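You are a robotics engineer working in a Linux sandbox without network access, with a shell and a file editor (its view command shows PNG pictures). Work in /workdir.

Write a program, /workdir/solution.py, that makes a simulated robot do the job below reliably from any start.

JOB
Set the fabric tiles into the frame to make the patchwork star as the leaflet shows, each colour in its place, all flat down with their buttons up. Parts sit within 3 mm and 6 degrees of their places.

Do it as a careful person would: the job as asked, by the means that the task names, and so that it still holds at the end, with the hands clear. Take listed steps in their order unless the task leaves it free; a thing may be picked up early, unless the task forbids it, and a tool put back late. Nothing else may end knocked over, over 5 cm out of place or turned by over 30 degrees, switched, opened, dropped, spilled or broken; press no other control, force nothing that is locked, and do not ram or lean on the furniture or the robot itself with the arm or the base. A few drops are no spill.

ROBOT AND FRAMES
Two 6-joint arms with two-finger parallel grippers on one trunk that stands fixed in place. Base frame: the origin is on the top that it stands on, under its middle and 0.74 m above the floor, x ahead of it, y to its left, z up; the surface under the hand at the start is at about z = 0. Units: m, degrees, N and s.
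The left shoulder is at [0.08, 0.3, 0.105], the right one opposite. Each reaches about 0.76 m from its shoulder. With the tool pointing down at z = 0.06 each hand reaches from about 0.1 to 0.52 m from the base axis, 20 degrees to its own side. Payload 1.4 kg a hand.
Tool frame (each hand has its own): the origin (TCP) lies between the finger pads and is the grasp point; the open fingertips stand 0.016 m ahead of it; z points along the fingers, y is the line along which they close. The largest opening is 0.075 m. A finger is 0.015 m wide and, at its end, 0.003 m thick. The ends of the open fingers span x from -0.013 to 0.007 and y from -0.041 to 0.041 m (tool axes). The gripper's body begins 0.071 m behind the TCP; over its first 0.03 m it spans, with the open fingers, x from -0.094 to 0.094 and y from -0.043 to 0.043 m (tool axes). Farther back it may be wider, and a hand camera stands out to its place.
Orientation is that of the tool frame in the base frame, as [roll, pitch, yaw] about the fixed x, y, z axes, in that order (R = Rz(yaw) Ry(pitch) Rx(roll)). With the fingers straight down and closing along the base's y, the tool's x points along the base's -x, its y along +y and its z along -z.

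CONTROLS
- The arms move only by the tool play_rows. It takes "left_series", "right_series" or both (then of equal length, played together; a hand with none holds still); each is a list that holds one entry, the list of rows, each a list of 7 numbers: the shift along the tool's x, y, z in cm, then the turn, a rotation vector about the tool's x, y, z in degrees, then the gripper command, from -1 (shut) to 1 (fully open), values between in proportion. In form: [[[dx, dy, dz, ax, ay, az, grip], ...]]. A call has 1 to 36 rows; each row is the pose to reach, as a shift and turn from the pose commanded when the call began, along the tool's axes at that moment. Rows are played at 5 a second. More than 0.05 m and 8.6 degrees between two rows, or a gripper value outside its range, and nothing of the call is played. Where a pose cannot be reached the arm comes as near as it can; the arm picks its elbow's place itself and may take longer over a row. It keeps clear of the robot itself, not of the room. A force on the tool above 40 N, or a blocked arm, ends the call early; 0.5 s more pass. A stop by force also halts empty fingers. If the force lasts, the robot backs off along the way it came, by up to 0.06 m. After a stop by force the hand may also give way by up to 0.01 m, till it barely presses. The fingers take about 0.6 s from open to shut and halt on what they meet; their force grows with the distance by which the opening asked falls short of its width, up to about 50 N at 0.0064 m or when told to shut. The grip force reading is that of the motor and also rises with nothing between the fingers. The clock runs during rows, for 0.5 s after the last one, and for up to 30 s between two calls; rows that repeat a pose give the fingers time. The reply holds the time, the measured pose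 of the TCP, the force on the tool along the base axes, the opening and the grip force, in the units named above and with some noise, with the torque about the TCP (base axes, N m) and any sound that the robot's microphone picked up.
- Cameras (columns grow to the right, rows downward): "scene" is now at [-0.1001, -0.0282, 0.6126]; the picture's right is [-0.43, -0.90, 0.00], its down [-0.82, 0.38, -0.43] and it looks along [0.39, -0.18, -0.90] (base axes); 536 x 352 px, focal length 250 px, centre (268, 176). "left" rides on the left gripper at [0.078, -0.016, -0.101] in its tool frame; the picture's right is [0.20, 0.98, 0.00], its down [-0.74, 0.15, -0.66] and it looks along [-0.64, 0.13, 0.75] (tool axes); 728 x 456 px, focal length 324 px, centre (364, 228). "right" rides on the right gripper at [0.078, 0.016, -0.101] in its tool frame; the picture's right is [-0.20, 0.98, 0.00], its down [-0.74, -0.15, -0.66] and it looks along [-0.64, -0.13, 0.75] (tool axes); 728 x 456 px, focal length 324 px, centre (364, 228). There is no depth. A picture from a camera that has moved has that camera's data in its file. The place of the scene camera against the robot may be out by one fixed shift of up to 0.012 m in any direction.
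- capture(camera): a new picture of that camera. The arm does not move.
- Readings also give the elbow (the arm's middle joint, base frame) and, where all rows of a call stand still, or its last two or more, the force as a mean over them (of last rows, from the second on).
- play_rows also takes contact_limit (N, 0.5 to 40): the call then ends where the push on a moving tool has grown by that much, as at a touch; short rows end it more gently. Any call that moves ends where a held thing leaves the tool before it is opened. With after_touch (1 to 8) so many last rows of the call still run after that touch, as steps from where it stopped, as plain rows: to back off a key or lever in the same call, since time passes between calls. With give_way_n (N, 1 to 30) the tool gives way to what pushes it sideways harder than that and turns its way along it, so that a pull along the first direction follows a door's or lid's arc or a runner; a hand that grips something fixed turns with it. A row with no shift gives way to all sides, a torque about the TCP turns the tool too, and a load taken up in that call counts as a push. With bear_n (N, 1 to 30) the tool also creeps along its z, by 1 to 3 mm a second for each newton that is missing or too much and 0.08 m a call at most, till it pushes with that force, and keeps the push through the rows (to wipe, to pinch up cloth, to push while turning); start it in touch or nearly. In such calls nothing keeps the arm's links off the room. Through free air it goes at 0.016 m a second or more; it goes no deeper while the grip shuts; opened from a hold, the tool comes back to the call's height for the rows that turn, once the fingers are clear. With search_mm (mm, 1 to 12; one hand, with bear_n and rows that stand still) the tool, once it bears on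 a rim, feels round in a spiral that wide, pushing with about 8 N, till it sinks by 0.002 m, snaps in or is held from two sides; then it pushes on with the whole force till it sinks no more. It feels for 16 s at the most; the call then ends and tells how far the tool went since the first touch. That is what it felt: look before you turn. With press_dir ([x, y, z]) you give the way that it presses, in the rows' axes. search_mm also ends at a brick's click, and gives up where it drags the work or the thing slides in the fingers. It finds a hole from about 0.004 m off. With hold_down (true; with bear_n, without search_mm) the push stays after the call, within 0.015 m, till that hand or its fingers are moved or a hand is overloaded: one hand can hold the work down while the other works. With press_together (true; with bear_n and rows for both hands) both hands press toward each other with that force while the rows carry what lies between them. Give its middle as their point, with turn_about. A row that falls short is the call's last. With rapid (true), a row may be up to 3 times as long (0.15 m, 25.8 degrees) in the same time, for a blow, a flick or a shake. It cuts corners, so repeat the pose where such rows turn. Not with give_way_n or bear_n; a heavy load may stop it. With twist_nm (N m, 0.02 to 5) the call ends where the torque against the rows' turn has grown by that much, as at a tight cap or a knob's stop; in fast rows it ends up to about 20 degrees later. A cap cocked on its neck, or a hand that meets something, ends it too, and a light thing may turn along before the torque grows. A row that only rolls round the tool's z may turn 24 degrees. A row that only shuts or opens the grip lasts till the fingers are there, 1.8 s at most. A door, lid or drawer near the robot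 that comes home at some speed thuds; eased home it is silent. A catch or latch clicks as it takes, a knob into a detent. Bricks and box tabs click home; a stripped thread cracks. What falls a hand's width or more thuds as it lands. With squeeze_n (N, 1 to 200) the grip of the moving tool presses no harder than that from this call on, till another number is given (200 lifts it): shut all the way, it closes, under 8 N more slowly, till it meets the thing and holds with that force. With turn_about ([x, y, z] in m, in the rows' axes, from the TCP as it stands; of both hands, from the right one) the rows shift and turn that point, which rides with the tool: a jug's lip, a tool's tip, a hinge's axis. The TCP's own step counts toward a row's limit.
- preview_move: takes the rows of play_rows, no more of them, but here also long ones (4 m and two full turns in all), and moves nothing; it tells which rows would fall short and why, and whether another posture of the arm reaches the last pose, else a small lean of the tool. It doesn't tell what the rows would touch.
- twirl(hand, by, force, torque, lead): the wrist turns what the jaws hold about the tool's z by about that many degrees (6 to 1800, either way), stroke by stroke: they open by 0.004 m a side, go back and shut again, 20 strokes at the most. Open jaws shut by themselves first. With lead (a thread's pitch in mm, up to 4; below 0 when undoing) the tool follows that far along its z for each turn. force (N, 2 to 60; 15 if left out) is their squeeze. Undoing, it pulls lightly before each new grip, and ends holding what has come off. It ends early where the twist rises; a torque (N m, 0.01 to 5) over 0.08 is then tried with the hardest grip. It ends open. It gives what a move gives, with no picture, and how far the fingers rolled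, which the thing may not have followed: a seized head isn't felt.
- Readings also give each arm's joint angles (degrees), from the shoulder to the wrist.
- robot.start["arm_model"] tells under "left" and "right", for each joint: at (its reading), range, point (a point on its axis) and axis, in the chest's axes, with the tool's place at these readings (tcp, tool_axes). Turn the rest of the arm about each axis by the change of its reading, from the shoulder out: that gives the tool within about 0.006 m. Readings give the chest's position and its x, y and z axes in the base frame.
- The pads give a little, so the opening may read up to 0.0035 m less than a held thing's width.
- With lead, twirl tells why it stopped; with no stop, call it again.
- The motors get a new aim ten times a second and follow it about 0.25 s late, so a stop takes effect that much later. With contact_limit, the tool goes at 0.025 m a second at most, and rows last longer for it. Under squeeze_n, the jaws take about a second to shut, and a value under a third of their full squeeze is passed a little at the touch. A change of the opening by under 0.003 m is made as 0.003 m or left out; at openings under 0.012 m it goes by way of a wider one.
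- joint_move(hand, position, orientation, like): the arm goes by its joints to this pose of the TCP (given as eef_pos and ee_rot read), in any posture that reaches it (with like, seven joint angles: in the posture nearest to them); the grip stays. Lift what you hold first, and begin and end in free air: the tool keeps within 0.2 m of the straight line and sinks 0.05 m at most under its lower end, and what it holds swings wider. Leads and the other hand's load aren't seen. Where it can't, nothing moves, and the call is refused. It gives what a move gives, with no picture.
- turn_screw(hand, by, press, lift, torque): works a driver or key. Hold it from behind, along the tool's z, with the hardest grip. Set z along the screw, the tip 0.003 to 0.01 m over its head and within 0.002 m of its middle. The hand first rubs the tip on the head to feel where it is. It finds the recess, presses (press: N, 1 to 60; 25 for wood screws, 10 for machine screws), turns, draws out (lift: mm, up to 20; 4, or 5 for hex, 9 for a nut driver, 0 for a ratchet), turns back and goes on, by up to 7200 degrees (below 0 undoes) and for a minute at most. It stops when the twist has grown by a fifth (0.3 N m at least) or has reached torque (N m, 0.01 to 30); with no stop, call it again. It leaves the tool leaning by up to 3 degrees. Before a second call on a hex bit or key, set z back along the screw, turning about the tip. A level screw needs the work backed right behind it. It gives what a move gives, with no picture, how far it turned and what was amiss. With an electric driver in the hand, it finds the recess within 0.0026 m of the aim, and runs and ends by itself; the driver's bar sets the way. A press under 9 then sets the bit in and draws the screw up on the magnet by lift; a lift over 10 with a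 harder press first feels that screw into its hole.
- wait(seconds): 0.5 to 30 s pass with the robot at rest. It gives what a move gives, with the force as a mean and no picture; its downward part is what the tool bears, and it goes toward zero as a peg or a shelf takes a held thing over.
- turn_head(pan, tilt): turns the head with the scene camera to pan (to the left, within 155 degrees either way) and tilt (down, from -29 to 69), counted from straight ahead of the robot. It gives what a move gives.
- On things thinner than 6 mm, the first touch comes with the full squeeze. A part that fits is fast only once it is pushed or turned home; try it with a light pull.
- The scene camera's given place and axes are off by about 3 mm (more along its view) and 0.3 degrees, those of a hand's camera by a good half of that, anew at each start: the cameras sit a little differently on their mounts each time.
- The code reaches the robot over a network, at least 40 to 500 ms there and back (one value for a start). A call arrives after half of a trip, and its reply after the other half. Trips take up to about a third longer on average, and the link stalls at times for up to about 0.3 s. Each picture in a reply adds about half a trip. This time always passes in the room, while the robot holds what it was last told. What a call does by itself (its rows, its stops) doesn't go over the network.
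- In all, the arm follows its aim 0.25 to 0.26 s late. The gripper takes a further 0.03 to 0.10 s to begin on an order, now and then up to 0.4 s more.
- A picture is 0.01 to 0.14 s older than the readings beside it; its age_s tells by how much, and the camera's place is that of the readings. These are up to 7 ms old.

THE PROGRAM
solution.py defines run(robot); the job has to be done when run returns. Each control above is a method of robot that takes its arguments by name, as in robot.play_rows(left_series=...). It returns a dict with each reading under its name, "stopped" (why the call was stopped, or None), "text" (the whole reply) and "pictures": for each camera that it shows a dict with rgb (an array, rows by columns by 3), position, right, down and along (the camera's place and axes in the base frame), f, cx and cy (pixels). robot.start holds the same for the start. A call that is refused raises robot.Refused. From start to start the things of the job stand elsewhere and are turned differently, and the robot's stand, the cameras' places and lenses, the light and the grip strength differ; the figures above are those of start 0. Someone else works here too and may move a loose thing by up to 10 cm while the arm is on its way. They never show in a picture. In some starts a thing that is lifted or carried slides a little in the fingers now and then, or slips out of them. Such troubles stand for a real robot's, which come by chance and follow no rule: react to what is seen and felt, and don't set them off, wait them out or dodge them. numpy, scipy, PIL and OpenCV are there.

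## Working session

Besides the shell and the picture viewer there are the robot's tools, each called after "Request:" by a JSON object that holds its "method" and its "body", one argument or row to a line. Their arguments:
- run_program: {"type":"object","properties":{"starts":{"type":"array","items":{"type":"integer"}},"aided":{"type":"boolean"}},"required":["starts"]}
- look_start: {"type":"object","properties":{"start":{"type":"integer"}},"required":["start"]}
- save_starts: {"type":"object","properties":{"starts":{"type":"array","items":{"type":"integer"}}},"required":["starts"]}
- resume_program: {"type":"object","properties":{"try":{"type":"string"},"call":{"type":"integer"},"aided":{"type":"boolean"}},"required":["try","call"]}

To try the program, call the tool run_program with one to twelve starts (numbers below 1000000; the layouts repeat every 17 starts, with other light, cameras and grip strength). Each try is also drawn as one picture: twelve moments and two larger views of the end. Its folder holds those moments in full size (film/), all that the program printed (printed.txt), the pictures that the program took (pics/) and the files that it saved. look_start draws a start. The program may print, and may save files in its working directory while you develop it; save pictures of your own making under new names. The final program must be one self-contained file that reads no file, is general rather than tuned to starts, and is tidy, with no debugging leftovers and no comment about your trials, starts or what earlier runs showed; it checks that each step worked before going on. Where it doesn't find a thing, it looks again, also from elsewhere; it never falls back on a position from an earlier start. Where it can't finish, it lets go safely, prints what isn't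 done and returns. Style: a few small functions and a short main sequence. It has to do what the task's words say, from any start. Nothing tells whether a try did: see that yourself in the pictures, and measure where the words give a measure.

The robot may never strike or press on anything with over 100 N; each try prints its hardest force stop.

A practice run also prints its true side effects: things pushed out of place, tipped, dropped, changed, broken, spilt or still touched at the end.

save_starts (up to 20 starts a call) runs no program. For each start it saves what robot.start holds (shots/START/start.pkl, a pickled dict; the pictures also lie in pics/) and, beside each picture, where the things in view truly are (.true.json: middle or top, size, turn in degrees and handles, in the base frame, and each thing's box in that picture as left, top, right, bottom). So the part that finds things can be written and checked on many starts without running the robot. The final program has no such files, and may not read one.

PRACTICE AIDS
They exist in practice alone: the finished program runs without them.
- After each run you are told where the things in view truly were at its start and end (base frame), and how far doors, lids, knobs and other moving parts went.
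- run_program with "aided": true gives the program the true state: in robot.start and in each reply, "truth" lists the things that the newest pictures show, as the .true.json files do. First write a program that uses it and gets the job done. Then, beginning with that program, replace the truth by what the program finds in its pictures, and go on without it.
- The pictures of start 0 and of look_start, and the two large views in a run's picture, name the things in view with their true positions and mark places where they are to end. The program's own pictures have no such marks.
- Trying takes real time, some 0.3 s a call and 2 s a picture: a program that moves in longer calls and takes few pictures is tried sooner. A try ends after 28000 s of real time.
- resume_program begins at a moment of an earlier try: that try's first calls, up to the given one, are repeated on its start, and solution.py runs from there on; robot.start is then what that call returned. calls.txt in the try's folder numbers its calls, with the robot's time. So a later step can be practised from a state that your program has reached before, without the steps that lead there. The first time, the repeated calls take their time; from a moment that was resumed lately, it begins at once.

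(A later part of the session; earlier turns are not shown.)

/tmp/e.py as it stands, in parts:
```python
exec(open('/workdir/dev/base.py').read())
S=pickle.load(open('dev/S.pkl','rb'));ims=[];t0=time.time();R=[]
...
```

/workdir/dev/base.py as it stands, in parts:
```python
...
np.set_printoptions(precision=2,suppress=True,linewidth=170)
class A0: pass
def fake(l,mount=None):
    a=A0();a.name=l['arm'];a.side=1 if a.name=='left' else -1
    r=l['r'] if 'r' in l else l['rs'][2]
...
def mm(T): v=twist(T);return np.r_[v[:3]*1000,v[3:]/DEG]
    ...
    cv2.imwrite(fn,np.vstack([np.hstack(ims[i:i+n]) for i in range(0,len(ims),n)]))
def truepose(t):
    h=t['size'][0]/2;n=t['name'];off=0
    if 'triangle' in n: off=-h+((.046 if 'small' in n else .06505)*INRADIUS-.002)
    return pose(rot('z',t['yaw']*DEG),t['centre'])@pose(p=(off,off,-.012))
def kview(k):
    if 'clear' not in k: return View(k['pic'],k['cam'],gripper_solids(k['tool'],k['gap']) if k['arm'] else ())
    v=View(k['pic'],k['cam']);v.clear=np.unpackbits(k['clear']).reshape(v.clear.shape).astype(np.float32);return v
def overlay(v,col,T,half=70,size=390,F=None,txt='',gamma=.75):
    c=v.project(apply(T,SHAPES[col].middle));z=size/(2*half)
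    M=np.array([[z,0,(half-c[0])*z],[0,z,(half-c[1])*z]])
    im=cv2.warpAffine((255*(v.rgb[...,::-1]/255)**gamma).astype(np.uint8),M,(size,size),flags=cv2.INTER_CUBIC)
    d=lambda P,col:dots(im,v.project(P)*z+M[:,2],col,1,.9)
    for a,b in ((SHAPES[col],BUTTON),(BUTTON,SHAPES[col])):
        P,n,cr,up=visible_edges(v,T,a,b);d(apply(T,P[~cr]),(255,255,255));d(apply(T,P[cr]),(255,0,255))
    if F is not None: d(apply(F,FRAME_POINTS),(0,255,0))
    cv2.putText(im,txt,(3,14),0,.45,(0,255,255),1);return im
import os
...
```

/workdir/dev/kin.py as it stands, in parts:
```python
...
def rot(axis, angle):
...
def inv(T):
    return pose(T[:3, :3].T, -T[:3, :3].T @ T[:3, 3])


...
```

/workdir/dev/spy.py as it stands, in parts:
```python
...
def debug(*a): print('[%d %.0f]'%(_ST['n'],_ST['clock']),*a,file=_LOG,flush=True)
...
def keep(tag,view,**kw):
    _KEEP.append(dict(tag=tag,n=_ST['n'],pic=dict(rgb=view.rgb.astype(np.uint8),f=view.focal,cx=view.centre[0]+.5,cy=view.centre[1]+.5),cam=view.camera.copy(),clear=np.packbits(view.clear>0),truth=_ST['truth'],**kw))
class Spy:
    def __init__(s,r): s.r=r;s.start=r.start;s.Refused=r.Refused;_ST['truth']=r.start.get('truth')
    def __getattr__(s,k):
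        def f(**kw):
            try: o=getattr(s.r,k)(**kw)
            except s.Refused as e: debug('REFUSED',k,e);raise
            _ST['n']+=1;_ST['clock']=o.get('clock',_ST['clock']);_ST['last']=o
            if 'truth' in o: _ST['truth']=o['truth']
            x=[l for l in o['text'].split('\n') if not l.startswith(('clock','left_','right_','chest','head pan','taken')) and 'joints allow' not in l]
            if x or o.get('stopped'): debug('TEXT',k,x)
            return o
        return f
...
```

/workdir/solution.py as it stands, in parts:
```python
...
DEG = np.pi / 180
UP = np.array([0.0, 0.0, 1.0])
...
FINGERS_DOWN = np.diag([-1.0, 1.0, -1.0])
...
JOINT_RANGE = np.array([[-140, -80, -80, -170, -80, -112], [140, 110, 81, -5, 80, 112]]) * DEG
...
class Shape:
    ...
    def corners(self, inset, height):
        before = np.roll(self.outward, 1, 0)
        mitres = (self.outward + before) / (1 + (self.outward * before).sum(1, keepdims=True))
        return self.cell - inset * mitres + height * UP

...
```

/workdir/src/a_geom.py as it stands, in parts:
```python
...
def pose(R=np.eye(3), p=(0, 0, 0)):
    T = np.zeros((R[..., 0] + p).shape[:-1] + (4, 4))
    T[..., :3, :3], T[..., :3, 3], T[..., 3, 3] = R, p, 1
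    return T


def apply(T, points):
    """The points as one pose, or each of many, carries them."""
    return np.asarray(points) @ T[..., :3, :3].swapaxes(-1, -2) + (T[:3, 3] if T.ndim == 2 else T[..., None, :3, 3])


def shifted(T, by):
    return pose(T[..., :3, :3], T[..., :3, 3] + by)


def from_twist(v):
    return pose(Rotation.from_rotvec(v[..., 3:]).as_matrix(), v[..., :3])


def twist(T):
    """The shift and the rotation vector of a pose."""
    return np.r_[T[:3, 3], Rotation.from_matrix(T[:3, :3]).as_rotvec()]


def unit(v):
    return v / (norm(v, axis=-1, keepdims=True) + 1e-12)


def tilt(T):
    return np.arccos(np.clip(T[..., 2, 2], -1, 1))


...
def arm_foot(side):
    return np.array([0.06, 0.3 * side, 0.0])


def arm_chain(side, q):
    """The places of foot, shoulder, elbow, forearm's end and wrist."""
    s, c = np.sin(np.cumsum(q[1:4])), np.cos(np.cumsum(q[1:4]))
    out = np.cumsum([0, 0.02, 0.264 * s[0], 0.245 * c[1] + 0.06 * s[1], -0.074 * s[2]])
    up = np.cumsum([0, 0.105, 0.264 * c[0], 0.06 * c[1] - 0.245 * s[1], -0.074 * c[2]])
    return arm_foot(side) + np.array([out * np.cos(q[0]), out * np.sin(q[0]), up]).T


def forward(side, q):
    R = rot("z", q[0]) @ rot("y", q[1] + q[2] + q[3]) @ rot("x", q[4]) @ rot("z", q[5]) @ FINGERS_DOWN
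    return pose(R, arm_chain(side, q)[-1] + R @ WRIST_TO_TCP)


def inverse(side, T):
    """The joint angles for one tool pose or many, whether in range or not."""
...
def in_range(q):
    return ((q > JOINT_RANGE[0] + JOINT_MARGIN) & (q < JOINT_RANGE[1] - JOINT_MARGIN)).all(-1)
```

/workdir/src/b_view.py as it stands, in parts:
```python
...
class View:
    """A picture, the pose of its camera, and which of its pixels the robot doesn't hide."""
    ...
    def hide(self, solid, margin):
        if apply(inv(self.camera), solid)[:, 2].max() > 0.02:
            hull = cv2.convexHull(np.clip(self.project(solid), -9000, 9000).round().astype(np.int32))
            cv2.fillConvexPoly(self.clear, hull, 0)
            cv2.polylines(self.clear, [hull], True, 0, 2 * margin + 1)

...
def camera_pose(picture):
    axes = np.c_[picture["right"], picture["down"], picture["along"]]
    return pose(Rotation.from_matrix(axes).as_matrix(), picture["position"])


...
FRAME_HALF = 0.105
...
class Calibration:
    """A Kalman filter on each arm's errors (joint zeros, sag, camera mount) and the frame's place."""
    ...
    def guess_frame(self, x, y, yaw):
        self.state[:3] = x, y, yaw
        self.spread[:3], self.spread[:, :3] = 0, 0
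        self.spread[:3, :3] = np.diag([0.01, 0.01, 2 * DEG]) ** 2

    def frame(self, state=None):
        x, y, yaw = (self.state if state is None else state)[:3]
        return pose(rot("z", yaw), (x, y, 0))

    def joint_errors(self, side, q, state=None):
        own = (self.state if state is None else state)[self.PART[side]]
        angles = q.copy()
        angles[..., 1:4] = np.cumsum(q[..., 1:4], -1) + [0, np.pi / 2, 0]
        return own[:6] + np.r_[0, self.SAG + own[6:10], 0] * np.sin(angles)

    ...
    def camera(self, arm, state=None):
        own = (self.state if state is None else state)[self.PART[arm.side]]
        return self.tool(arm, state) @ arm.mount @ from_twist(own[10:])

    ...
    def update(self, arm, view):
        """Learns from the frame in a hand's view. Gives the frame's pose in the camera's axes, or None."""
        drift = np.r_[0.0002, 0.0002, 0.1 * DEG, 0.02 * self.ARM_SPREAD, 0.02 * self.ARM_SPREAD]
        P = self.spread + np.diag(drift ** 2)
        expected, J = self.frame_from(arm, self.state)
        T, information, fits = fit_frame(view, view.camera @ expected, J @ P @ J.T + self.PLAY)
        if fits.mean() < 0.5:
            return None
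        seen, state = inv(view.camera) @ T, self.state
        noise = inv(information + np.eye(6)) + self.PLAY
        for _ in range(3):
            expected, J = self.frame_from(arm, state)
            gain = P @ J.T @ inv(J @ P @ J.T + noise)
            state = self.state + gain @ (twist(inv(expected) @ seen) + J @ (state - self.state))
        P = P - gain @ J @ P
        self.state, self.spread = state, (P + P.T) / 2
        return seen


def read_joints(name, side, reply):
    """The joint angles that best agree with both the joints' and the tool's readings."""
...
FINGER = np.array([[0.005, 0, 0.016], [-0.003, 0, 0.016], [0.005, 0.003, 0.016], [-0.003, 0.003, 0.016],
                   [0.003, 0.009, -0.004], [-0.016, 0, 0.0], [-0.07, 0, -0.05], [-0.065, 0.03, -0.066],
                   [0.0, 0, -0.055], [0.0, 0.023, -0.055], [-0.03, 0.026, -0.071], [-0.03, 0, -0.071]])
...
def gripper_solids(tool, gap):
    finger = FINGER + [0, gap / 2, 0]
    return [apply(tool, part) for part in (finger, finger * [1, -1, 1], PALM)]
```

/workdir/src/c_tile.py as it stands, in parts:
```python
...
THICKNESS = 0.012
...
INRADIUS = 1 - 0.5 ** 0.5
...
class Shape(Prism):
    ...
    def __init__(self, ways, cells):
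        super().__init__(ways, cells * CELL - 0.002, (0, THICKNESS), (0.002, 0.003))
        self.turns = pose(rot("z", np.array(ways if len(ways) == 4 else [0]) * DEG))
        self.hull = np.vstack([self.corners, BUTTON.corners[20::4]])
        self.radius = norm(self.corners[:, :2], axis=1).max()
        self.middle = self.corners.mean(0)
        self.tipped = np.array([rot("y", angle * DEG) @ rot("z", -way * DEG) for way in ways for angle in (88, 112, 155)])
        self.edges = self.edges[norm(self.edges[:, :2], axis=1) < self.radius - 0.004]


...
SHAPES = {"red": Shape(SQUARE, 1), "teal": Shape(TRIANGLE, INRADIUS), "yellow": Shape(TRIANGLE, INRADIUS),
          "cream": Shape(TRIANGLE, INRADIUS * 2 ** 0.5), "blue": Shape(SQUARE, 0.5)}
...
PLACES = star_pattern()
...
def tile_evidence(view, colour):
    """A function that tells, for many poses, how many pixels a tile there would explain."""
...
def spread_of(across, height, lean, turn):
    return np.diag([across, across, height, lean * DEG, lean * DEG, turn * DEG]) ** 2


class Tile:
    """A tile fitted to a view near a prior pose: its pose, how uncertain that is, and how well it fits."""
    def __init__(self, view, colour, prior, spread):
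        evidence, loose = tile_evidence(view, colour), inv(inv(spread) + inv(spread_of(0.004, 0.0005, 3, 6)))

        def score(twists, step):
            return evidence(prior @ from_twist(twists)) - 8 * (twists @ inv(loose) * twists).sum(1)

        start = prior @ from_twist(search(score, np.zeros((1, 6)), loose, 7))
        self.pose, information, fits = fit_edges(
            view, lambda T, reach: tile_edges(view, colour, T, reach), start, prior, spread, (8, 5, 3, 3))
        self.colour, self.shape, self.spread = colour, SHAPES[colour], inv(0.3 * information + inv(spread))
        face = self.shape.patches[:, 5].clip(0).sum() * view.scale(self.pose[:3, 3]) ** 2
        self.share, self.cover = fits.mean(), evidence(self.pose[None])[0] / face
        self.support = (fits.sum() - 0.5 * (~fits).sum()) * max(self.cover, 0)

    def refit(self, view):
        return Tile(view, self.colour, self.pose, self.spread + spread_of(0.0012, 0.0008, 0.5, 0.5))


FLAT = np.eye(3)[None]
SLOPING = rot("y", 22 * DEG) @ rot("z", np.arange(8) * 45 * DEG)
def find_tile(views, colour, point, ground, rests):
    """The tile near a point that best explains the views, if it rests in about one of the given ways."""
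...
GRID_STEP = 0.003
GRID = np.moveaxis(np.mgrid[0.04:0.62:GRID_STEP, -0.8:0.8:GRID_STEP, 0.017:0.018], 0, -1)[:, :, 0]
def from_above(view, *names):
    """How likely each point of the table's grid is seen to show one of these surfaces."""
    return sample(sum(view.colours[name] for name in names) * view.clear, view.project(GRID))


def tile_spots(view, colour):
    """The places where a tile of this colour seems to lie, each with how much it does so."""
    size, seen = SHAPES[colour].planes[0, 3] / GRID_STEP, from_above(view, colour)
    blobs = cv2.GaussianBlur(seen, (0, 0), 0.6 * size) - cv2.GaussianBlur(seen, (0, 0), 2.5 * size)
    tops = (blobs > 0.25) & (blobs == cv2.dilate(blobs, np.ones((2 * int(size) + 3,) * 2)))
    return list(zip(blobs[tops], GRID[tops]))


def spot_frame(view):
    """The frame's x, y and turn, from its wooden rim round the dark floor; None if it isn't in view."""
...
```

```bash
cd /workdir && cp src/d_arm.py dev/old_d_arm.txt && cat > src/d_arm.py <<'E'
# ---------------------------------------------------------------- moving an arm

FULL_OPENING = 0.075
TRAVEL_HEIGHT = 0.06
PARKED = np.array([15, -15, 35, -20, 0, 0]) * DEG
MIDWAY = np.array([0, 12, 8, -20, 0, 0]) * DEG
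HAND_BALLS = np.array([[0.085, 0.015, -0.11, 0.028], [0.085, -0.015, -0.11, 0.028], [-0.06, 0.022, -0.09, 0.035],
                       [-0.06, -0.022, -0.09, 0.035], [-0.044, 0.0, -0.17, 0.05]])


class Trouble(Exception):
    """A step didn't work."""


def friction(q):
    """How far each joint trails its aim."""
    return np.array([0.38, 0.6 + 1.05 * np.sin(max(q[1], -0.2)), 0.7, 0.48, 0.5, 0.5]) * DEG


def straight(start, end, step):
    """The poses along a straight way, after its start."""
    change = twist(inv(start) @ end)
    count = int((norm(change[:3]) + 0.1 * norm(change[3:])) / step) + 1
    return list(start @ from_twist(np.linspace(0, 1, count + 1)[1:, None] * change))


class Arm:
    """One arm: q holds its joints' readings, aim the joint angles that were last commanded,
    and load, while it holds a tile, that tile's colour and its pose in the tool's axes."""

    def __init__(self, robot, name, calibration):
        self.robot, self.name, self.calibration = robot, name, calibration
        self.side = 1 if name == "left" else -1
        self.opening, self.load, self.parked, self.trim, self.table_middle = FULL_OPENING, None, False, 0, None
        self.read(robot.start)
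        self.mount = inv(forward(self.side, self.q)) @ camera_pose(robot.start["pictures"][name])
        self.aim = self.q

    def read(self, reply):
        self.q = read_joints(self.name, self.side, reply)
        self.gap, self.posture = reply[self.name + "_finger_gap"], reply[self.name + "_joint angles"]

    @property
    def tool(self):
        return self.calibration.tool(self)

    def solids(self):
        """Boxes round the arm's links and its hand."""
        cube, chain = np.mgrid[-1:2:2, -1:2:2, -1:2:2].reshape(3, -1).T, arm_chain(self.side, self.q)
        links = [np.vstack([a + 0.035 * cube, b + 0.035 * cube]) for a, b in zip(chain, chain[1:])]
        hand = np.vstack([self.underside(), *(ball[:3] + 0.8 * ball[3] * cube for ball in HAND_BALLS)])
        return links + [apply(self.tool, hand)]

    def underside(self):
        """The corners of the fingertips and of what they hold, in the tool's axes."""
        tips = FINGER[:4] + [0, self.gap / 2, 0]
        held = [apply(self.load[1], SHAPES[self.load[0]].hull)] if self.load else []
        return np.vstack([tips, tips * [1, -1, 1], *held])

    def joints_for(self, T):
        """What the joints read when the tool truly has this pose, or each of many."""
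        q = inverse(self.side, T)
        return q - self.calibration.joint_errors(self.side, q - self.calibration.joint_errors(self.side, q))

    def room(self, T):
        """How far the hand keeps off the tiles' tops, the robot itself, the wall and the leaflet."""
        x, y, z = np.moveaxis(apply(T, HAND_BALLS[:, :3]), -1, 0)
        gaps = [z - 0.032, np.hypot(x - 0.06, y - 0.3 * self.side) - 0.065, np.hypot(x, y) - 0.06, self.side * y + 0.2]
        if self.table_middle is not None:
            y, wrist_motor = y - self.table_middle, np.array([0, 0, 0, 0, 0.035])
            leaflet = np.maximum(0.9 * (0.535 + z / 2 - x), np.minimum(abs(y) - 0.235, z - 0.11))
            gaps += [y + 0.59 - wrist_motor, leaflet - wrist_motor]
        return (np.min(gaps, 0) - HAND_BALLS[:, 3]).min(-1)

    def effort(self, T):
        """How awkward each tool pose is; infinite where the arm can't take it or come to it from above."""
        q = self.joints_for(T)
        possible = in_range(q) & in_range(self.joints_for(shifted(T, 0.025 * UP))) & (self.room(T) > 0)
        effort = 8 * (np.pi - tilt(T)) ** 2 + (q[..., 1] - 0.4) ** 2 + 0.1 * q[..., 5] ** 2 + 0.04 * q[..., 5] ** 4
        return np.where(possible, effort + np.exp(-abs(self.room(T)) / 0.01), np.inf)

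    def raised(self, T):
        """The pose at a height safe for travel, leaning outward as far as the wrist needs that."""
        T = shifted(T, max(TRAVEL_HEIGHT - apply(T, self.underside())[:, 2].min(), 0) * UP)
        axis = unit(np.cross(T[:3, 3] - arm_foot(self.side), UP))
        leaning = pose(Rotation.from_rotvec(np.arange(40)[:, None] * DEG * axis).as_matrix() @ T[:3, :3], T[:3, 3])
        return leaning[in_range(self.joints_for(leaning)).argmax()]

    def play(self, aims, **options):
        """Runs through a list of aims, in as many rows and calls as that takes."""
        aims, steps = list(np.clip(aims, *JOINT_RANGE)), []
        for before, aim in zip([self.aim] + aims, aims):
            change = twist(inv(forward(self.side, before)) @ forward(self.side, aim))
            count = int(max(norm(change[:3]) / 0.046, norm(change[3:]) / (8 * DEG))) + 1
            steps += list(np.linspace(before, aim, count + 1)[1:])
        for first in range(0, len(steps), 36):
            part, origin = steps[first:first + 36], inv(forward(self.side, self.aim))
            rows = [np.r_[twist(origin @ forward(self.side, aim)) * np.repeat([100, 1 / DEG], 3),
                          2 * self.opening / FULL_OPENING - 1].tolist() for aim in part]
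            reply = self.robot.play_rows(**{self.name + "_series": [rows]}, **options)
            self.read(reply)
            self.aim, self.parked = part[-1], False
            if reply["stopped"] or "out of reach" in reply["text"]:
                self.aim = self.q
                raise Trouble(reply["stopped"] or "a pose was out of reach")

    def follow(self, path):
        """Moves through tool poses, with each joint's aim ahead of it by its friction."""
        aims, aim, at = [], self.aim, self.joints_for(self.tool)
        for q in self.joints_for(np.array(path)):
            moving = abs(q - at) > 0.12 * DEG
            aim = np.where(moving, q + np.sign(q - at) * (friction(q) + Calibration.BACKLASH), aim)
            at = np.where(moving, q, at)
            aims.append(aim)
        self.play(aims + [aim])

    def travel(self, T):
        """Rises, swings over to a pose by a way that has room, and comes down to it."""
        start, end = self.raised(self.tool), self.raised(T)
        first, last = inverse(self.side, start), inverse(self.side, end)
        shares = np.linspace(0, 1, int((abs(last - first) / [5, 5, 5, 7, 7, 7]).max() / DEG) + 2)[1:, None]
        direct, ways = first + shares * (last - first), []
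        for detour in (0, 0.3, 0.6, 1):
            joints = direct + detour * np.sin(np.pi * shares) * (MIDWAY - direct) * [0, 1, 1, 1, 1, 0]
            way = [self.raised(forward(self.side, q)) for q in joints]
            ways.append((np.minimum(self.room(np.array(way)) - 0.01, 0).sum() - 0.01 * detour, way))
        self.trim = 0
        self.follow(straight(self.tool, start, 0.012) + max(ways, key=lambda way: way[0])[1] + straight(end, T, 0.012))

    def park(self):
        """Folds the arm out of the way, and tells the robot anew where it is meant to be."""
        if not self.parked:
            self.travel(self.raised(forward(self.side, PARKED * [self.side, 1, 1, 1, 1, 1])))
            T = forward(self.side, self.aim)
            angles = Rotation.from_matrix(T[:3, :3]).as_euler("xyz", degrees=True)
            self.read(self.robot.joint_move(hand=self.name, position=T[:3, 3].tolist(), orientation=angles.tolist(),
                                            like=self.posture))
            self.parked = True

    def ease(self, T, start=None):
        """Moves to a nearby pose while the aims swing about it ever less, which frees the joints of friction."""
        joints = self.joints_for(np.array(straight(self.tool if start is None else start, T, 0.004) + [T] * 12))
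        left = np.arange(len(joints))[::-1]
        swings = 2.5 * np.minimum(left / 12, 1) * (-1.0) ** left
        self.play([q + self.trim + swing * friction(q) * SWING for q, swing in zip(joints, swings)])

    def align(self, wanted, within):
        """Brings the tool, in free air, to the pose that wanted() tells after a look. Gives that pose."""
        T = wanted()
        for _ in range(4):
            self.ease(T)
            T = wanted()
            self.trim = self.aim - self.joints_for(self.tool)
            miss = twist(inv(self.tool) @ T)
            debug("align", mm(inv(self.tool) @ T), self.trim / DEG)
            if norm(miss * [1, 1, 0.3, 0.02, 0.02, 0.04]) < within:
                break
        return T

    def touch(self, start, way, distances):
        """Goes from a pose along a way, to one distance after another, till the tool stays behind
        because it rests on something. Gives how far it got."""
        T = start
        for distance in distances:
            before, T = T, shifted(start, distance * way)
            self.ease(T, before)
            got = (self.tool - start)[:3, 3] @ way
            debug("touch %.1f got %.1f" % (distance * 1000, got * 1000), mm(inv(T) @ self.tool), _ST["last"][self.name + "_wrist_force"])
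            if got < distance - 0.0018:
                return got
        raise Trouble("nothing was felt under the hand")

    def grip(self, opening, **options):
        self.opening = opening
        self.play([self.aim] * 2, **options)

    def look(self):
        picture = self.robot.capture(camera=self.name)["pictures"][self.name]
        return View(picture, self.calibration.camera(self), gripper_solids(self.tool, self.gap))


SWING = np.array([1, 1, -1, 1, -1, 1])


E
cat > src/e_job.py <<'E'
# ---------------------------------------------------------------- the workbench

class Bench:
    """The arms and what is known of the table: the frame, and which of its places are filled."""

    def __init__(self, robot):
        self.robot, self.calibration = robot, Calibration()
        self.arms = [Arm(robot, name, self.calibration) for name in ("left", "right")]
        self.filled, self.frame_known = set(), False

    def places(self, colour, filled=False):
        """The colour's open (or filled) places by their numbers, as poses of a tile."""
        return {k: self.calibration.frame() @ place for k, place in enumerate(PLACES[colour])
                if ((colour, k) in self.filled) == filled}

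    def clear_for(self, arm=None):
        for other in self.arms:
            if other is not arm:
                other.park()

    def overview(self):
        self.clear_for(None)
        picture = self.robot.capture(camera="scene")["pictures"]["scene"]
        view = View(picture, camera_pose(picture), [solid for arm in self.arms for solid in arm.solids()], 1)
        keep("scene", view)
        return view

    def see_frame(self, arm, view):
        """Learns from the frame in a hand's view, and gives its pose as it stands in that view."""
        for colour in PLACES:
            for place in self.places(colour, filled=True).values():
                view.hide(apply(place, SHAPES[colour].plateau), 0)
        seen = self.calibration.update(arm, view)
        if seen is None:
            keep("lost", view, F=self.calibration.frame())
            self.frame_known = False
            raise Trouble("the frame isn't where it was")
        return view.camera @ seen


def find_frame(bench):
    """Finds the frame from the head, then measures it, and both arms' errors, with the hands' cameras."""
    for pan in (0, -25, 25):
        bench.robot.turn_head(pan=pan, tilt=58)
        found = spot_frame(bench.overview())
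        if found:
            break
    else:
        raise Trouble("the frame isn't in view")
    x, y, yaw = found
    bench.robot.turn_head(pan=float(np.arctan2(y, 0.4) / DEG), tilt=58)
    bench.calibration.guess_frame(x, y, yaw)
    for arm in sorted(bench.arms, key=lambda arm: -arm.side * y):
        arm.table_middle = y if arm.table_middle is None else arm.table_middle
        bench.clear_for(arm)
        for turn, lean, back in ((0, 0, 0.1), (-80, 0, 0.1), (0, 20, 0.02), (80, 0, 0.1), (30, -15, 0.05)):
            arm.travel(viewpoint(arm, bench.calibration.frame()[:3, 3], 0.1, back, turn * DEG, lean * DEG))
            bench.see_frame(arm, arm.look())
    bench.frame_known = True


# ---------------------------------------------------------------- planning

PINCH = np.array([-0.001, 0.0, 0.009])
HOVER = 0.017


def grasp(turn, lean):
    """The tool's pose, in a tile's axes, when it holds the button with its fingertips on the fabric."""
    R = rot("z", turn) @ rot("y", -lean) @ FINGERS_DOWN
    height = THICKNESS - (R[..., 2, :] @ (FINGER[:2] - PINCH).T).min(-1)
    return pose(R, height[..., None] * UP - R @ PINCH)


GRASPS = grasp(*np.mgrid[0:360:15, -30:81:5].reshape(2, -1) * DEG)


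def viewpoint(arm, point, height, back, turn=0.0, lean=0.0):
    """The possible tool pose that comes nearest to having a point so far behind the fingers, in plain view."""
    way = point - arm_foot(arm.side)
    wish = grasp(np.arctan2(way[1], way[0]) + turn, lean)
    options = GRASPS[tilt(GRASPS) > 145 * DEG][:, :3, :3]
    backs = back + np.arange(-0.04, 0.25, 0.02)[:, None]
    poses = pose(options, [point[0], point[1], height] + backs[..., None] * unit(options[:, :, 0] * [1, 1, 0]))
    miss = norm(options - wish[:3, :3], axis=(1, 2)) ** 2 + ((backs - back) / 0.1) ** 2
    miss[~in_range(arm.joints_for(poses)) | (arm.room(poses) < 0.01)] = np.inf
    if np.isinf(miss.min()):
        raise Trouble("no hand can look there")
    return poses.reshape(-1, 4, 4)[miss.argmin()]


def seats(bench, colour):
    """Each open place of the colour in each turn that fits: the places' numbers, and the tile's poses in the frame."""
    options = [(k, PLACES[colour][k] @ turn) for k in bench.places(colour) for turn in SHAPES[colour].turns]
    return [k for k, _ in options], np.array([seat for _, seat in options])


def grasp_efforts(bench, arm, colour, T):
    """For each grasp, the effort of picking a tile up and seating it, or of setting it down on the way."""
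    seating = arm.effort(bench.calibration.frame() @ seats(bench, colour)[1][:, None] @ GRASPS).min(0)
    return arm.effort(T @ GRASPS) + np.minimum(seating, 6 + 10 * (np.pi - tilt(GRASPS)) ** 2)


def lying_flat(T):
    return pose(rot("z", np.arctan2(T[1, 0], T[0, 0])), T[:3, 3])


# ---------------------------------------------------------------- finding tiles

def loose_spots(bench, view, colour):
    """Where loose tiles of the colour seem to lie on the table, the likeliest first."""
    seated = [apply(place, SHAPES[colour].middle) for place in bench.places(colour, filled=True).values()]
    return [spot for _, spot in sorted(tile_spots(view, colour), key=lambda found: -found[0])
            if spot[0] < 0.56 and abs(spot[1] - bench.arms[0].table_middle) < 0.58
            and all(norm((spot - middle)[:2]) > 0.025 for middle in seated)]


def sightings(bench, colour):
    """Yields places to look for a tile: first those that the head sees, then those that the hands see."""
    yield from loose_spots(bench, bench.overview(), colour)
    for arm in bench.arms:
        for azimuth in (90, 45, 0, -45, -80):
            for reach in (0.22, 0.42):
                point = arm_foot(arm.side) + reach * rot("z", arm.side * azimuth * DEG)[:, 0]
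                if abs(point[1] - arm.table_middle) < 0.58:
                    bench.clear_for(arm)
                    arm.travel(viewpoint(arm, point, 0.13, 0.05))
                    spots = loose_spots(bench, arm.look(), colour)
                    yield from (spot for spot in spots if norm(spot - point) < 0.22)


def examine(bench, arm, colour, spot):
    """The tile of the colour at or near a spot, as the arm's camera sees it; None if there is none."""
    for _ in range(2):
        arm.travel(viewpoint(arm, spot, 0.08, 0.04))
        views = [arm.look()]
        nearest = min(loose_spots(bench, views[0], colour), key=lambda other: norm(other - spot), default=None)
        if nearest is None or norm(nearest - spot) > 0.15:
            keep("none", views[0], col=colour, T=pose(p=spot))
            return None
        spot, moved = nearest, norm(nearest - spot)
        if moved < 0.035:
            break
    in_frame = abs(apply(inv(bench.calibration.frame()), spot)[:2]).max() < FRAME_HALF
    ground = 0.013 if in_frame else 0.004
    tiles = [find_tile(views, colour, spot, ground, FLAT)]
    if tiles[0].share < 0.75 or tilt(tiles[0].pose) > 5 * DEG:
        for turn in (-60, 60):
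            arm.travel(viewpoint(arm, spot, 0.08, 0.04, turn * DEG))
            views.append(arm.look())
        tiles = [find_tile(views, colour, spot, ground, rests) for rests in (FLAT, SLOPING)]
        if max(tile.share for tile in tiles) < 0.7:
            tiles.append(find_tile(views, colour, spot, ground, SHAPES[colour].tipped))
    tile = tiles[np.argmax([tile.support * 0.9 ** k for k, tile in enumerate(tiles)])]
    debug("examine", [(round(t.support), round(t.share, 2), round(t.cover, 2), round(tilt(t.pose) / DEG)) for t in tiles], true_miss(tile.pose, colour))
    for view in views: keep("examine", view, col=colour, T=tile.pose)
    return tile if tile.share > 0.5 and tile.cover > 0.15 else None


# ---------------------------------------------------------------- handling tiles

def see_load(arm, view, lean=3):
    """The held tile as a view shows it."""
    colour, held = arm.load
    turned = np.kron(np.eye(2), held[:3, :3].T)
    turned[:3, 3:] = held[:3, :3].T @ np.cross(held[:3, 3] - PINCH, np.eye(3))
    tile = Tile(view, colour, arm.tool @ held, turned @ np.diag(lean) ** 2 @ turned.T)
    debug("load %.2f %.2f" % (tile.share, tile.cover), mm(inv(arm.tool) @ tile.pose @ inv(held) @ pose(p=PINCH))[:3] - PINCH * 1000, mm(inv(arm.tool) @ tile.pose @ inv(held))[3:], arm.gap)
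    return tile


FRESH_GRIP = np.r_[0.003, 0.0015, 0.0002, np.array([0.7, 3, 4]) * DEG]
CARRIED_GRIP = np.r_[0.0004, 0.0005, 0.0015, np.array([0.7, 3, 4]) * DEG]


def pick_up(bench, arm, tile):
    """Takes a tile by its button, with the fingertips set down on its fabric."""
    level = tilt(tile.pose) < 5 * DEG
    efforts = grasp_efforts(bench, arm, tile.colour, lying_flat(tile.pose) if level else tile.pose)
    if np.isinf(efforts.min()):
        raise Trouble("the hand can't get at the tile")
    hold = GRASPS[efforts.argmin()]
    debug("grasp", efforts.min(), 180 - tilt(hold) / DEG, arm.joints_for(tile.pose @ hold) / DEG)

    def wanted():
        nonlocal tile
        view = arm.look()
        tile = tile.refit(view)
        debug("refit %.2f %.2f" % (tile.share, tile.cover), true_miss(tile.pose, tile.colour))
        keep("refit", view, col=tile.colour, T=tile.pose)
        if tile.cover < 0.1:
            raise Trouble("the tile isn't where it was")
        return (lying_flat(tile.pose) if level else tile.pose) @ hold @ pose(p=-HOVER * UP)

    arm.opening = 0.05
    arm.travel(tile.pose @ hold @ pose(p=-(HOVER + 0.012) * UP))
    arm.opening = 0.023
    above = arm.align(wanted, 0.004)
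    arm.touch(above, above[:3, 2], HOVER + np.arange(0.003, 0.013, 0.003))
    arm.grip(0, squeeze_n=20)
    if not 0.009 < arm.gap < 0.017:
        raise Trouble("the fingers missed the button")
    arm.load = tile.colour, inv(hold)
    view = arm.look()
    tile = see_load(arm, view, FRESH_GRIP)
    keep("shut", view, col=tile.colour, T=tile.pose, tool=arm.tool)
    arm.load = tile.colour, inv(arm.tool) @ tile.pose


def let_go(arm):
    arm.grip(0.027)
    arm.load = None
    arm.follow(straight(arm.tool, arm.tool @ pose(p=-0.02 * UP), 0.007))
    arm.opening = FULL_OPENING


def seat_tile(bench, arm, seat):
    """Lines the held tile up over its cell, lowers it in, and lets go."""
    colour, held = arm.load

    def wanted():
        nonlocal held
        view = arm.look()
        tile, tool = see_load(arm, view, CARRIED_GRIP), arm.tool
        keep("over", view, col=colour, T=tile.pose, tool=tool, F=bench.calibration.frame(), S=seat)
        if tile.cover < 0.1:
            raise Trouble("the tile isn't in the hand as it was")
        held = inv(tool) @ tile.pose
        view.hide(apply(tile.pose, tile.shape.hull), 4)
        goal = shifted(bench.see_frame(arm, view) @ seat, HOVER * UP) @ inv(held)
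        return arm.tool @ inv(tool) @ goal

    arm.travel(shifted(bench.calibration.frame() @ seat, 0.032 * UP) @ inv(held))
    above = arm.align(wanted, 0.001)
    sunk = arm.touch(above, -UP, HOVER + np.arange(0.003, 0.010, 0.003))
    keep("in", arm.look(), col=colour, T=arm.tool @ held, tool=arm.tool, F=bench.calibration.frame(), S=seat)
    debug("sunk %.1f" % ((sunk - HOVER) * 1000), true_seat(bench.calibration.frame(), seat, colour))
    let_go(arm)


def is_seated(bench, arm, colour, k):
    """Looks whether a tile lies flat in its place."""
    arm.travel(viewpoint(arm, (bench.calibration.frame() @ PLACES[colour][k])[:3, 3], 0.08, 0.03, arm.q[5]))
    view = arm.look()
    clear = view.clear.copy()
    place = bench.see_frame(arm, view) @ PLACES[colour][k]
    view.clear = clear
    tile = Tile(view, colour, place, spread_of(0.003, 0.0003, 5, 5))
    debug("CHECK %.2f %.2f" % (tile.share, tile.cover), mm(inv(place) @ tile.pose), true_seat(bench.calibration.frame(), PLACES[colour][k], colour))
    keep("check", view, col=colour, T=tile.pose, F=bench.calibration.frame(), S=PLACES[colour][k], place=place)
    miss = apply(inv(place) @ tile.pose, tile.shape.hull) - tile.shape.hull
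    return tile.cover > 0.15 and norm(miss, axis=1).max() < 0.005


def set_down(bench, arm):
    """Lays the held tile on a free spot from where an arm can take it to its place. Gives that spot."""
    colour, held = arm.load
    shape, view = SHAPES[colour], bench.overview()
    rooms = [cv2.distanceTransform(np.uint8(cv2.medianBlur(from_above(view, name), 3) > 0.5), cv2.DIST_L2, 5)
             for name in ("wood", "board")]
    spots = (GRID * [1, 1, 0] + (rooms[1] > 0)[..., None] * 0.008 * UP)[::4, ::4].reshape(-1, 3)
    spare = np.maximum(*rooms)[::4, ::4].ravel() * GRID_STEP - shape.radius
    goals = np.array([place[:3, 3] for place in bench.places(colour).values()])
    taker = min((arm_foot(side) for side in (1, -1)), key=lambda foot: norm(goals - foot, axis=1).min())
    costs = np.exp((0.025 - spare) / 0.008) + sum(((norm(spots - foot, axis=1) - 0.32) / 0.12) ** 4
                                                  for foot in (taker, arm_foot(arm.side)))
    best = np.argsort(costs)[:60]
    tools = pose(GRASPS[tilt(GRASPS) > 130 * DEG][:, :3, :3])
    tools = tools[tilt(tools @ held) < 46 * DEG]
    tools = shifted(tools, -(tools @ held)[:, :3, 3] * [1, 1, 0] - apply(tools @ held, shape.hull)[..., 2:].min(1) * UP)
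    options = shifted(tools, spots[best, None])
    costs = costs[best, None] + arm.effort(options) + 30 * tilt(tools @ held) ** 2
    if np.isinf(costs.min()):
        raise Trouble("there is no room to set the tile down")
    goal = options.reshape(-1, 4, 4)[costs.argmin()]
    debug("set down", costs.min(), goal[:3, 3], tilt(goal @ held) / DEG, spare[best[costs.min(1).argmin()]])
    arm.travel(shifted(goal, 0.02 * UP))
    arm.touch(arm.align(lambda: shifted(goal, 0.014 * UP), 0.01), -UP, np.arange(0.014, 0.03, 0.003))
    spot = apply(arm.tool @ held, shape.middle)
    let_go(arm)
    return spot


def bring_home(bench, colour, spot):
    """Moves the tile at a spot one stage toward its place. Gives where it lies now, or None when that is all."""
    lying = pose(p=spot * [1, 1, 0.3])
    arm = min(bench.arms, key=lambda arm: min(grasp_efforts(bench, arm, colour, lying).min(), 99)
              + norm(spot - arm_foot(arm.side)))
    debug("=====", colour, arm.name, spot)
    bench.clear_for(arm)
    tile = examine(bench, arm, colour, spot)
    if tile is None:
        return None
    pick_up(bench, arm, tile)
    numbers, poses = seats(bench, colour)
    efforts = arm.effort(bench.calibration.frame() @ poses @ inv(arm.load[1]))
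    if efforts.min() > 7:
        return set_down(bench, arm)
    k = numbers[efforts.argmin()]
    debug("seat", k, efforts.min(), arm.joints_for(bench.calibration.frame() @ poses[efforts.argmin()] @ inv(arm.load[1])) / DEG)
    seat_tile(bench, arm, poses[efforts.argmin()])
    bench.filled.add((colour, k))
    if is_seated(bench, arm, colour, k):
        return None
    bench.filled.remove((colour, k))
    return bench.places(colour)[k][:3, 3]


def recover(bench):
    for arm in bench.arms:
        if arm.load and arm.gap > 0.009:
            return set_down(bench, arm)
        if arm.opening < FULL_OPENING:
            let_go(arm)


def set_colour(bench, colour):
    for spot in sightings(bench, colour):
        for _ in range(5):
            try:
                spot = bring_home(bench, colour, spot)
            except Trouble as trouble:
                debug("TROUBLE", trouble)
                moved = recover(bench)
                spot = spot if moved is None else moved
            if spot is None:
                break
        if not bench.places(colour):
            return


def run(robot):
    bench = Bench(robot)
    find_frame(bench)
    for colour in PLACES:
        set_colour(bench, colour)
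    bench.clear_for(None)
E
python3 - <<'E'
import re
p='/workdir/src/c_tile.py';s=open(p).read()
s=s.replace("""        evidence, loose = tile_evidence(view, colour), inv(inv(spread) + inv(spread_of(0.004, 0.0005, 3, 6)))
""","""        sight = np.r_[unit(apply(inv(prior), view.camera[:3, 3])), 0, 0, 0]
        across, evidence = np.eye(6) - 0.9 * np.outer(sight, sight), tile_evidence(view, colour)
        loose = across @ inv(inv(spread) + inv(spread_of(0.004, 0.004, 3, 6))) @ across
""")
s=s.replace("""        self.middle = self.corners.mean(0)
""","""        self.middle = self.corners.mean(0)
        self.plateau = self.corners[len(ways):] - 0.001 * UP
""")
open(p,'w').write(s)
p='/workdir/src/b_view.py';s=open(p).read()
s=s.replace("""        self.state[:3] = x, y, yaw
""","""        self.state[:3] = x, y, yaw + np.pi / 2 * round((self.state[2] - yaw) / (np.pi / 2))
""").replace("np.diag([0.01, 0.01, 2 * DEG])","np.diag([0.01, 0.01, 2.5 * DEG])")
s=s.replace("""        if fits.mean() < 0.5:
""","""        debug("frame %.2f of %d" % (fits.mean(), len(fits)), mm(inv(view.camera @ expected) @ T))
        if fits.mean() < 0.5:
""")
open(p,'w').write(s)
p='/workdir/dev/spy.py';s=open(p).read()
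s=s.replace("class Spy:","""def truepose(t):
    h=t['size'][0]/2;n=t['name'];off=0
    if 'triangle' in n: off=-h+((.046 if 'small' in n else .06505)*INRADIUS-.002)
    return pose(rot('z',t['yaw']*DEG),t['centre'])@pose(p=(off,off,-.012))
_NAMES=dict(red='large square',blue='small square',cream='large tri',teal='small tri',yellow='small tri')
def true_miss(T,col):
    ts=[t for t in _ST['truth'] or [] if t['name'].startswith(_NAMES[col])]
    if not ts: return ''
    t=min(ts,key=lambda t:norm(t['centre']-T[:3,3]));X=truepose(t);sym=360/len(SHAPES[col].turns)
    return 'vs true %s yaw %.0f tilt %.0f/%d'%((T-X)[:3,3].round(4)*1000,(np.arctan2(T[1,0],T[0,0])/DEG-t['yaw']+sym/2)%sym-sym/2,tilt(T)/DEG,t['tilt'])
def true_seat(F,S,col):
    fs=[t for t in _ST['truth'] or [] if 'frame' in t['name']]
    if not fs: return ''
    y=fs[0]['yaw']*DEG;y+=np.pi/2*round((np.arctan2(F[1,0],F[0,0])-y)/(np.pi/2))
    return true_miss(pose(rot('z',y),[*fs[0]['centre'][:2],0])@S,col)+' F%s %s'%(fs[0]['centre'][:2],fs[0]['yaw'])
class Spy:""")
open(p,'w').write(s)
p='/workdir/dev/base.py';s=open(p).read()
s=s.replace("class A0: pass","class A0: pass\ndef debug(*a): pass\ndef keep(*a,**k): pass")
open(p,'w').write(s)
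E
python3 /tmp/e.py
```

```text
0 teal yaw -1 tilt 1 true 0 ['9 0.62 0.34', '5 0.59 0.25', '2 0.73 0.15']
4 blue yaw -7 tilt 3 true 0 ['26 0.77 0.64']
18 yellow yaw -2 tilt 6 true 15 ['10 0.58 0.52', '14 0.67 0.53', '5 0.60 0.30']
79 cream yaw -0 tilt 8 true 0 ['27 0.70 0.76', '43 0.92 0.75']
82 teal yaw 13 tilt 76 true 109 ['-0 0.32 0.15', '1 0.67 0.12', '4 0.85 0.25']
83 teal yaw 148 tilt 117 true 109 ['1 0.38 0.16', '1 0.38 0.23', '7 0.83 0.39']
110 teal yaw -0 tilt 35 true 36 ['5 0.61 0.27', '16 0.81 0.52']
111 teal yaw 2 tilt 35 true 36 ['3 0.48 0.32', '24 0.98 0.57']
188 yellow yaw 1 tilt 89 true 90 ['1 0.38 0.44', '5 0.55 0.37', '17 0.71 0.45']
189 yellow yaw -1 tilt 87 true 90 ['-0 0.33 0.42', '2 0.41 0.34', '13 0.57 0.54']
0.49507894515991213
[[  0.25   0.4    0.61   0.83   0.91]
 [  0.57   0.75   0.87   0.98   1.  ]
 [  0.01   0.08   0.88   2.57 148.09]
 [  0.13   0.49   1.84   4.74  32.74]
 [-11.06  -7.12  -2.93   2.97  21.54]]
```

```bash
cd /workdir && cat > /tmp/b.py <<'E'
exec(open('dev/base.py').read())
import json
class R: pass
for s in range(17):
    th={}
    for f in glob.glob(f'shots/{s}/pics/*.true.json'):
        for t in json.load(open(f))['things']: th[tuple(t['centre'])]=t
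    fr=[t for t in th.values() if 'frame' in t['name']][0]
    r=R();r.start=pickle.load(open(f'shots/{s}/start.pkl','rb'));b=Bench(r);b.calibration.guess_frame(*fr['centre'][:2],fr['yaw']*DEG)
    out=[];t0=time.time()
    for a in b.arms:
        a.table_middle=fr['centre'][1]
        for turn, lean, back in ((0, 0, 0.1), (-80, 0, 0.1), (0, 20, 0.02), (80, 0, 0.1), (30, -15, 0.05)):
            T=viewpoint(a,b.calibration.frame()[:3,3],.1,back,turn*DEG,lean*DEG)
            if s in(0,5): print(a.name,T[:3,3],a.joints_for(T)/DEG)
    for t in th.values():
        if 'tile' not in t['name']: continue
        col={'large sq':'red','small sq':'blue','large tr':'cream'}.get(t['name'][:8],'teal');T=truepose(t)
        E=[grasp_efforts(b,a,col,T) for a in b.arms];k=np.argmin([e.min() for e in E]);a=b.arms[k]
        try: V=viewpoint(a,T[:3,3],.08,.04);vv=''
        except Trouble: vv='!'
        out.append('%s%.0f%s'%(a.name[0],E[k].min(),vv))
    print(s,' '.join(out),'%.1f'%(time.time()-t0))
E
python3 /tmp/b.py
```

```text
left [ 0.31 -0.1   0.1 ] [-57.76  43.83 -41.86 -17.95  -0.59  -2.16]
left [ 0.41 -0.07  0.1 ] [-43.54  54.83 -61.53  -6.83 -22.12 -59.04]
left [ 0.33 -0.13  0.1 ] [-57.74  36.25 -26.   -41.47  -1.15  -1.95]
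left [ 0.23 -0.12  0.1 ] [-69.    35.08 -26.93 -24.91  12.62  37.27]
left [ 0.28 -0.11  0.1 ] [-61.91  42.09 -38.89 -18.55   4.38  16.36]
right [ 0.27 -0.23  0.1 ] [ 18.01  -0.1   19.92 -20.3   -0.    -3.01]
right [ 0.32 -0.12  0.1 ] [ 27.37  10.34   8.44 -19.32  -0.   -87.37]
right [ 0.35 -0.21  0.1 ] [ 17.79  -1.16  20.85 -40.54  -0.97  -2.63]
right [ 0.37 -0.3   0.1 ] [  7.69   9.3    9.68 -19.5   -0.    82.31]
right [ 0.34 -0.24  0.1 ] [20.12 23.24 -4.08 -5.81 -6.35 24.13]
0 r0 l3 l4 r0 r0 l3 r0 r0 r0 r0 r0 r0 r1 r0 r0 0.4
1 l0 l1 l2! l0 l0 l0 l0 l0 l0 r2 l1 l0 r0 r1 r1 0.4
2 r1 l2 l4 r0 r0 l2 r0 l4 r0 r0 r0 r0 r0 r0 r0 0.4
3 l0 l1 l1 l0 l0 l0 l1 l0 l1 r0 l0 r0 r0 r0 r1 0.4
4 l0 l1 l0 l0 l0 l0 l0 l1 r0 r2! r0 r0 r0 r1 r0 0.4
left [0.29 0.07 0.1 ] [-44.56  21.62  -6.16 -16.04  -0.    -0.44]
left [0.41 0.09 0.1 ] [-37.12  32.72 -22.66 -10.7   -0.   -82.88]
left [0.35 0.02 0.1 ] [-44.58  20.51  -4.75 -36.73  -0.14  -0.39]
left [ 0.28 -0.05  0.1 ] [-52.11  32.52 -22.35 -10.81  -0.    82.11]
left [0.3  0.02 0.1 ] [-45.41  34.28 -24.07  -6.45  -2.57  30.32]
right [ 0.29 -0.07  0.1 ] [ 44.78  21.94  -6.61 -15.91  -0.     0.22]
right [0.28 0.05 0.1 ] [ 52.28  32.95 -23.02 -10.57  -0.   -82.28]
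right [ 0.35 -0.01  0.1 ] [ 44.79  20.83  -5.19 -36.61   0.07   0.19]
right [ 0.41 -0.09  0.1 ] [ 37.34  33.04 -23.17 -10.51  -0.    82.66]
right [ 0.34 -0.07  0.1 ] [ 44.    34.67 -24.7   -6.24  -2.61  30.9 ]
5 l0 l1 l0 l0 l0 l0 l0 l0 l3! r0 r1 r0 r1 r0 r0 0.4
6 r1 l7 r0 r1 r0 r3 r0 l7 r0 r0 r1 r0 r0 r2 r0 0.4
7 l0 l1 l0 l0 l1 l0 l1 r0 r0 r0 r0 r0 r0 l0 r1 0.4
8 r1 r5 l6 r0 r0 r2 r0 l6 r0 r0 r0 r0 r0 r0 r0 0.4
9 r1 l3 r0 r1 l1 l2 r0 l2 r0 r0 r0 r0 r0 r0 r0 0.4
10 l0 l1 l0 l0 l0 l0 l1 l0 l0 r1 l0 r0 r0 r0 r1 0.4
11 r1 l3 l3 r0 r0 l2 r0 r0 r0 r0 r0 r0 r3 r0 r0 0.4
12 r1 l4 l6 r2 r2 l3 r0 l7 r0 r0 r0 r0 r0 r2 r0 0.4
13 l0 l0 l0 l0 l1 l1 l1 l1 r0 r0 r0 r0 r0 r1 r0 0.4
14 r1 l3 l4 r0 r0 l4 r0 r0 l1 r0 r1 r0 r0 r0 r0 0.4
15 r1 l5 l6 r0 r0 l3 r0 r1 r1 r0 r0 r0 r0 r0 r0 0.4
16 l0 l1 l0 l0 l0 l0 l0 l0 l1 r1 l0 l1 r0 r0 r1 0.4
```

```bash
cd /workdir && python3 - <<'E'
p='/workdir/src/e_job.py';s=open(p).read()
a=s.index("    options = GRASPS[tilt(GRASPS) > 145");b=s.index("    miss[~in_range")
s=s[:a]+"""    options = GRASPS[tilt(GRASPS) > 157 * DEG][::2, :3, :3]
    aside = np.mgrid[-0.04:0.21:0.04, -0.09:0.1:0.03, 0:1].reshape(3, -1).T
    poses = pose(options, (point + (options @ (aside + [back, 0, 0]).T).transpose(2, 0, 1)) * [1, 1, 0] + height * UP)
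    miss = norm(options - wish[:3, :3], axis=(1, 2)) ** 2 + norm(aside / [0.1, 0.04, 1], axis=1, keepdims=True) ** 2
"""+s[b:]
a=s.index("def grasp_efforts");b=s.index("def lying_flat")
s=s[:a]+'''def seating_efforts(bench, arm, colour, holds):
    """The effort of each seat with each way to hold the tile. A hand that leans much can't see the cell."""
    tools = bench.calibration.frame() @ seats(bench, colour)[1][:, None] @ holds
    return np.where(tilt(tools) > 157 * DEG, arm.effort(tools), np.inf)


def grasp_efforts(bench, arm, colour, T):
    """For each grasp, the effort of picking a tile up and seating it, or of setting it down on the way."""
    seating = seating_efforts(bench, arm, colour, GRASPS).min(0)
    return arm.effort(T @ GRASPS) + np.minimum(seating, 6 + 10 * (np.pi - tilt(GRASPS)) ** 2)


'''+s[b:]
s=s.replace("""    efforts = arm.effort(bench.calibration.frame() @ poses @ inv(arm.load[1]))
    if efforts.min() > 7:""","""    efforts = seating_efforts(bench, arm, colour, inv(arm.load[1]))
    if np.isinf(efforts.min()):""")
s=s.replace("options = GRASPS[tilt(GRASPS) > 157 * DEG][::2, :3, :3]","options = grasp(*np.mgrid[0:360:15, -20:21:10].reshape(2, -1) * DEG)[:, :3, :3]")
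open(p,'w').write(s)
E
python3 /tmp/b.py | grep -v '^[lr]'; cat > build.sh <<'E'
cd /workdir && cat src/*.py "$@" dev/spy.py > solution.py
E
sh build.sh
```

```text
0 r0 l3 l4 r0 r0 l3 r0 r0 r0 r0 r0 r0 r1 r0 r0 0.5
1 l0 l1 l2 l0 l0 l0 l0 l0 l0 r2 l1 l0 r0 r1 r1 0.5
2 r1 l2 l4 r0 r0 l2 r0 l4 r0 r0 r0 r0 r0 r0 r0 0.4
3 l0 l1 l1 l0 l0 l0 l1 l0 l1 r0 l0 r0 r0 r0 r1 0.5
4 l0 l1 l0 l0 l0 l0 l0 l1 r0 r2 r0 r0 r0 r1 r0 0.5
5 l0 l1 l0 l0 l0 l0 l0 l0 l3 r0 r1 r0 r1 r0 r0 0.5
6 r1 l7 r0 r1 r0 r3 r0 l7 r0 r0 r1 r0 r0 r2 r0 0.4
7 l0 l1 l0 l0 l1 l0 l1 r0 r0 r0 r0 r0 r0 l0 r1 0.5
8 r1 l6 l6 r0 r0 r2 r0 l6 r0 r0 r0 r0 r0 r0 r0 0.4
9 r1 l3 r0 r1 l1 l2 r0 l2 r0 r0 r0 r0 r0 r0 r0 0.5
10 l0 l1 l0 l0 l0 l0 l1 l0 l0 r1 l0 r0 r0 r0 r1 0.4
11 r1 l3 l3 r0 r0 l2 r0 r0 r0 r0 r0 r0 r3 r0 r0 0.5
12 r1 l5 l6 r2 r2 l3 r0 l7 r0 r0 r0 r0 r0 r2 r0 0.4
13 l0 l0 l0 l0 l1 l1 l1 l1 r0 r0 r0 r0 r0 r1 r0 0.4
14 r1 l3 l4 r0 r0 l4 r0 r0 l1 r0 r1 r0 r0 r0 r0 0.5
15 r1 l7 l6 r0 r0 l3 r0 r1 r1 r0 r0 r0 r0 r0 r0 0.5
16 l0 l1 l0 l0 l0 l0 l0 l0 l1 r1 l0 l1 r0 r0 r1 0.4
```

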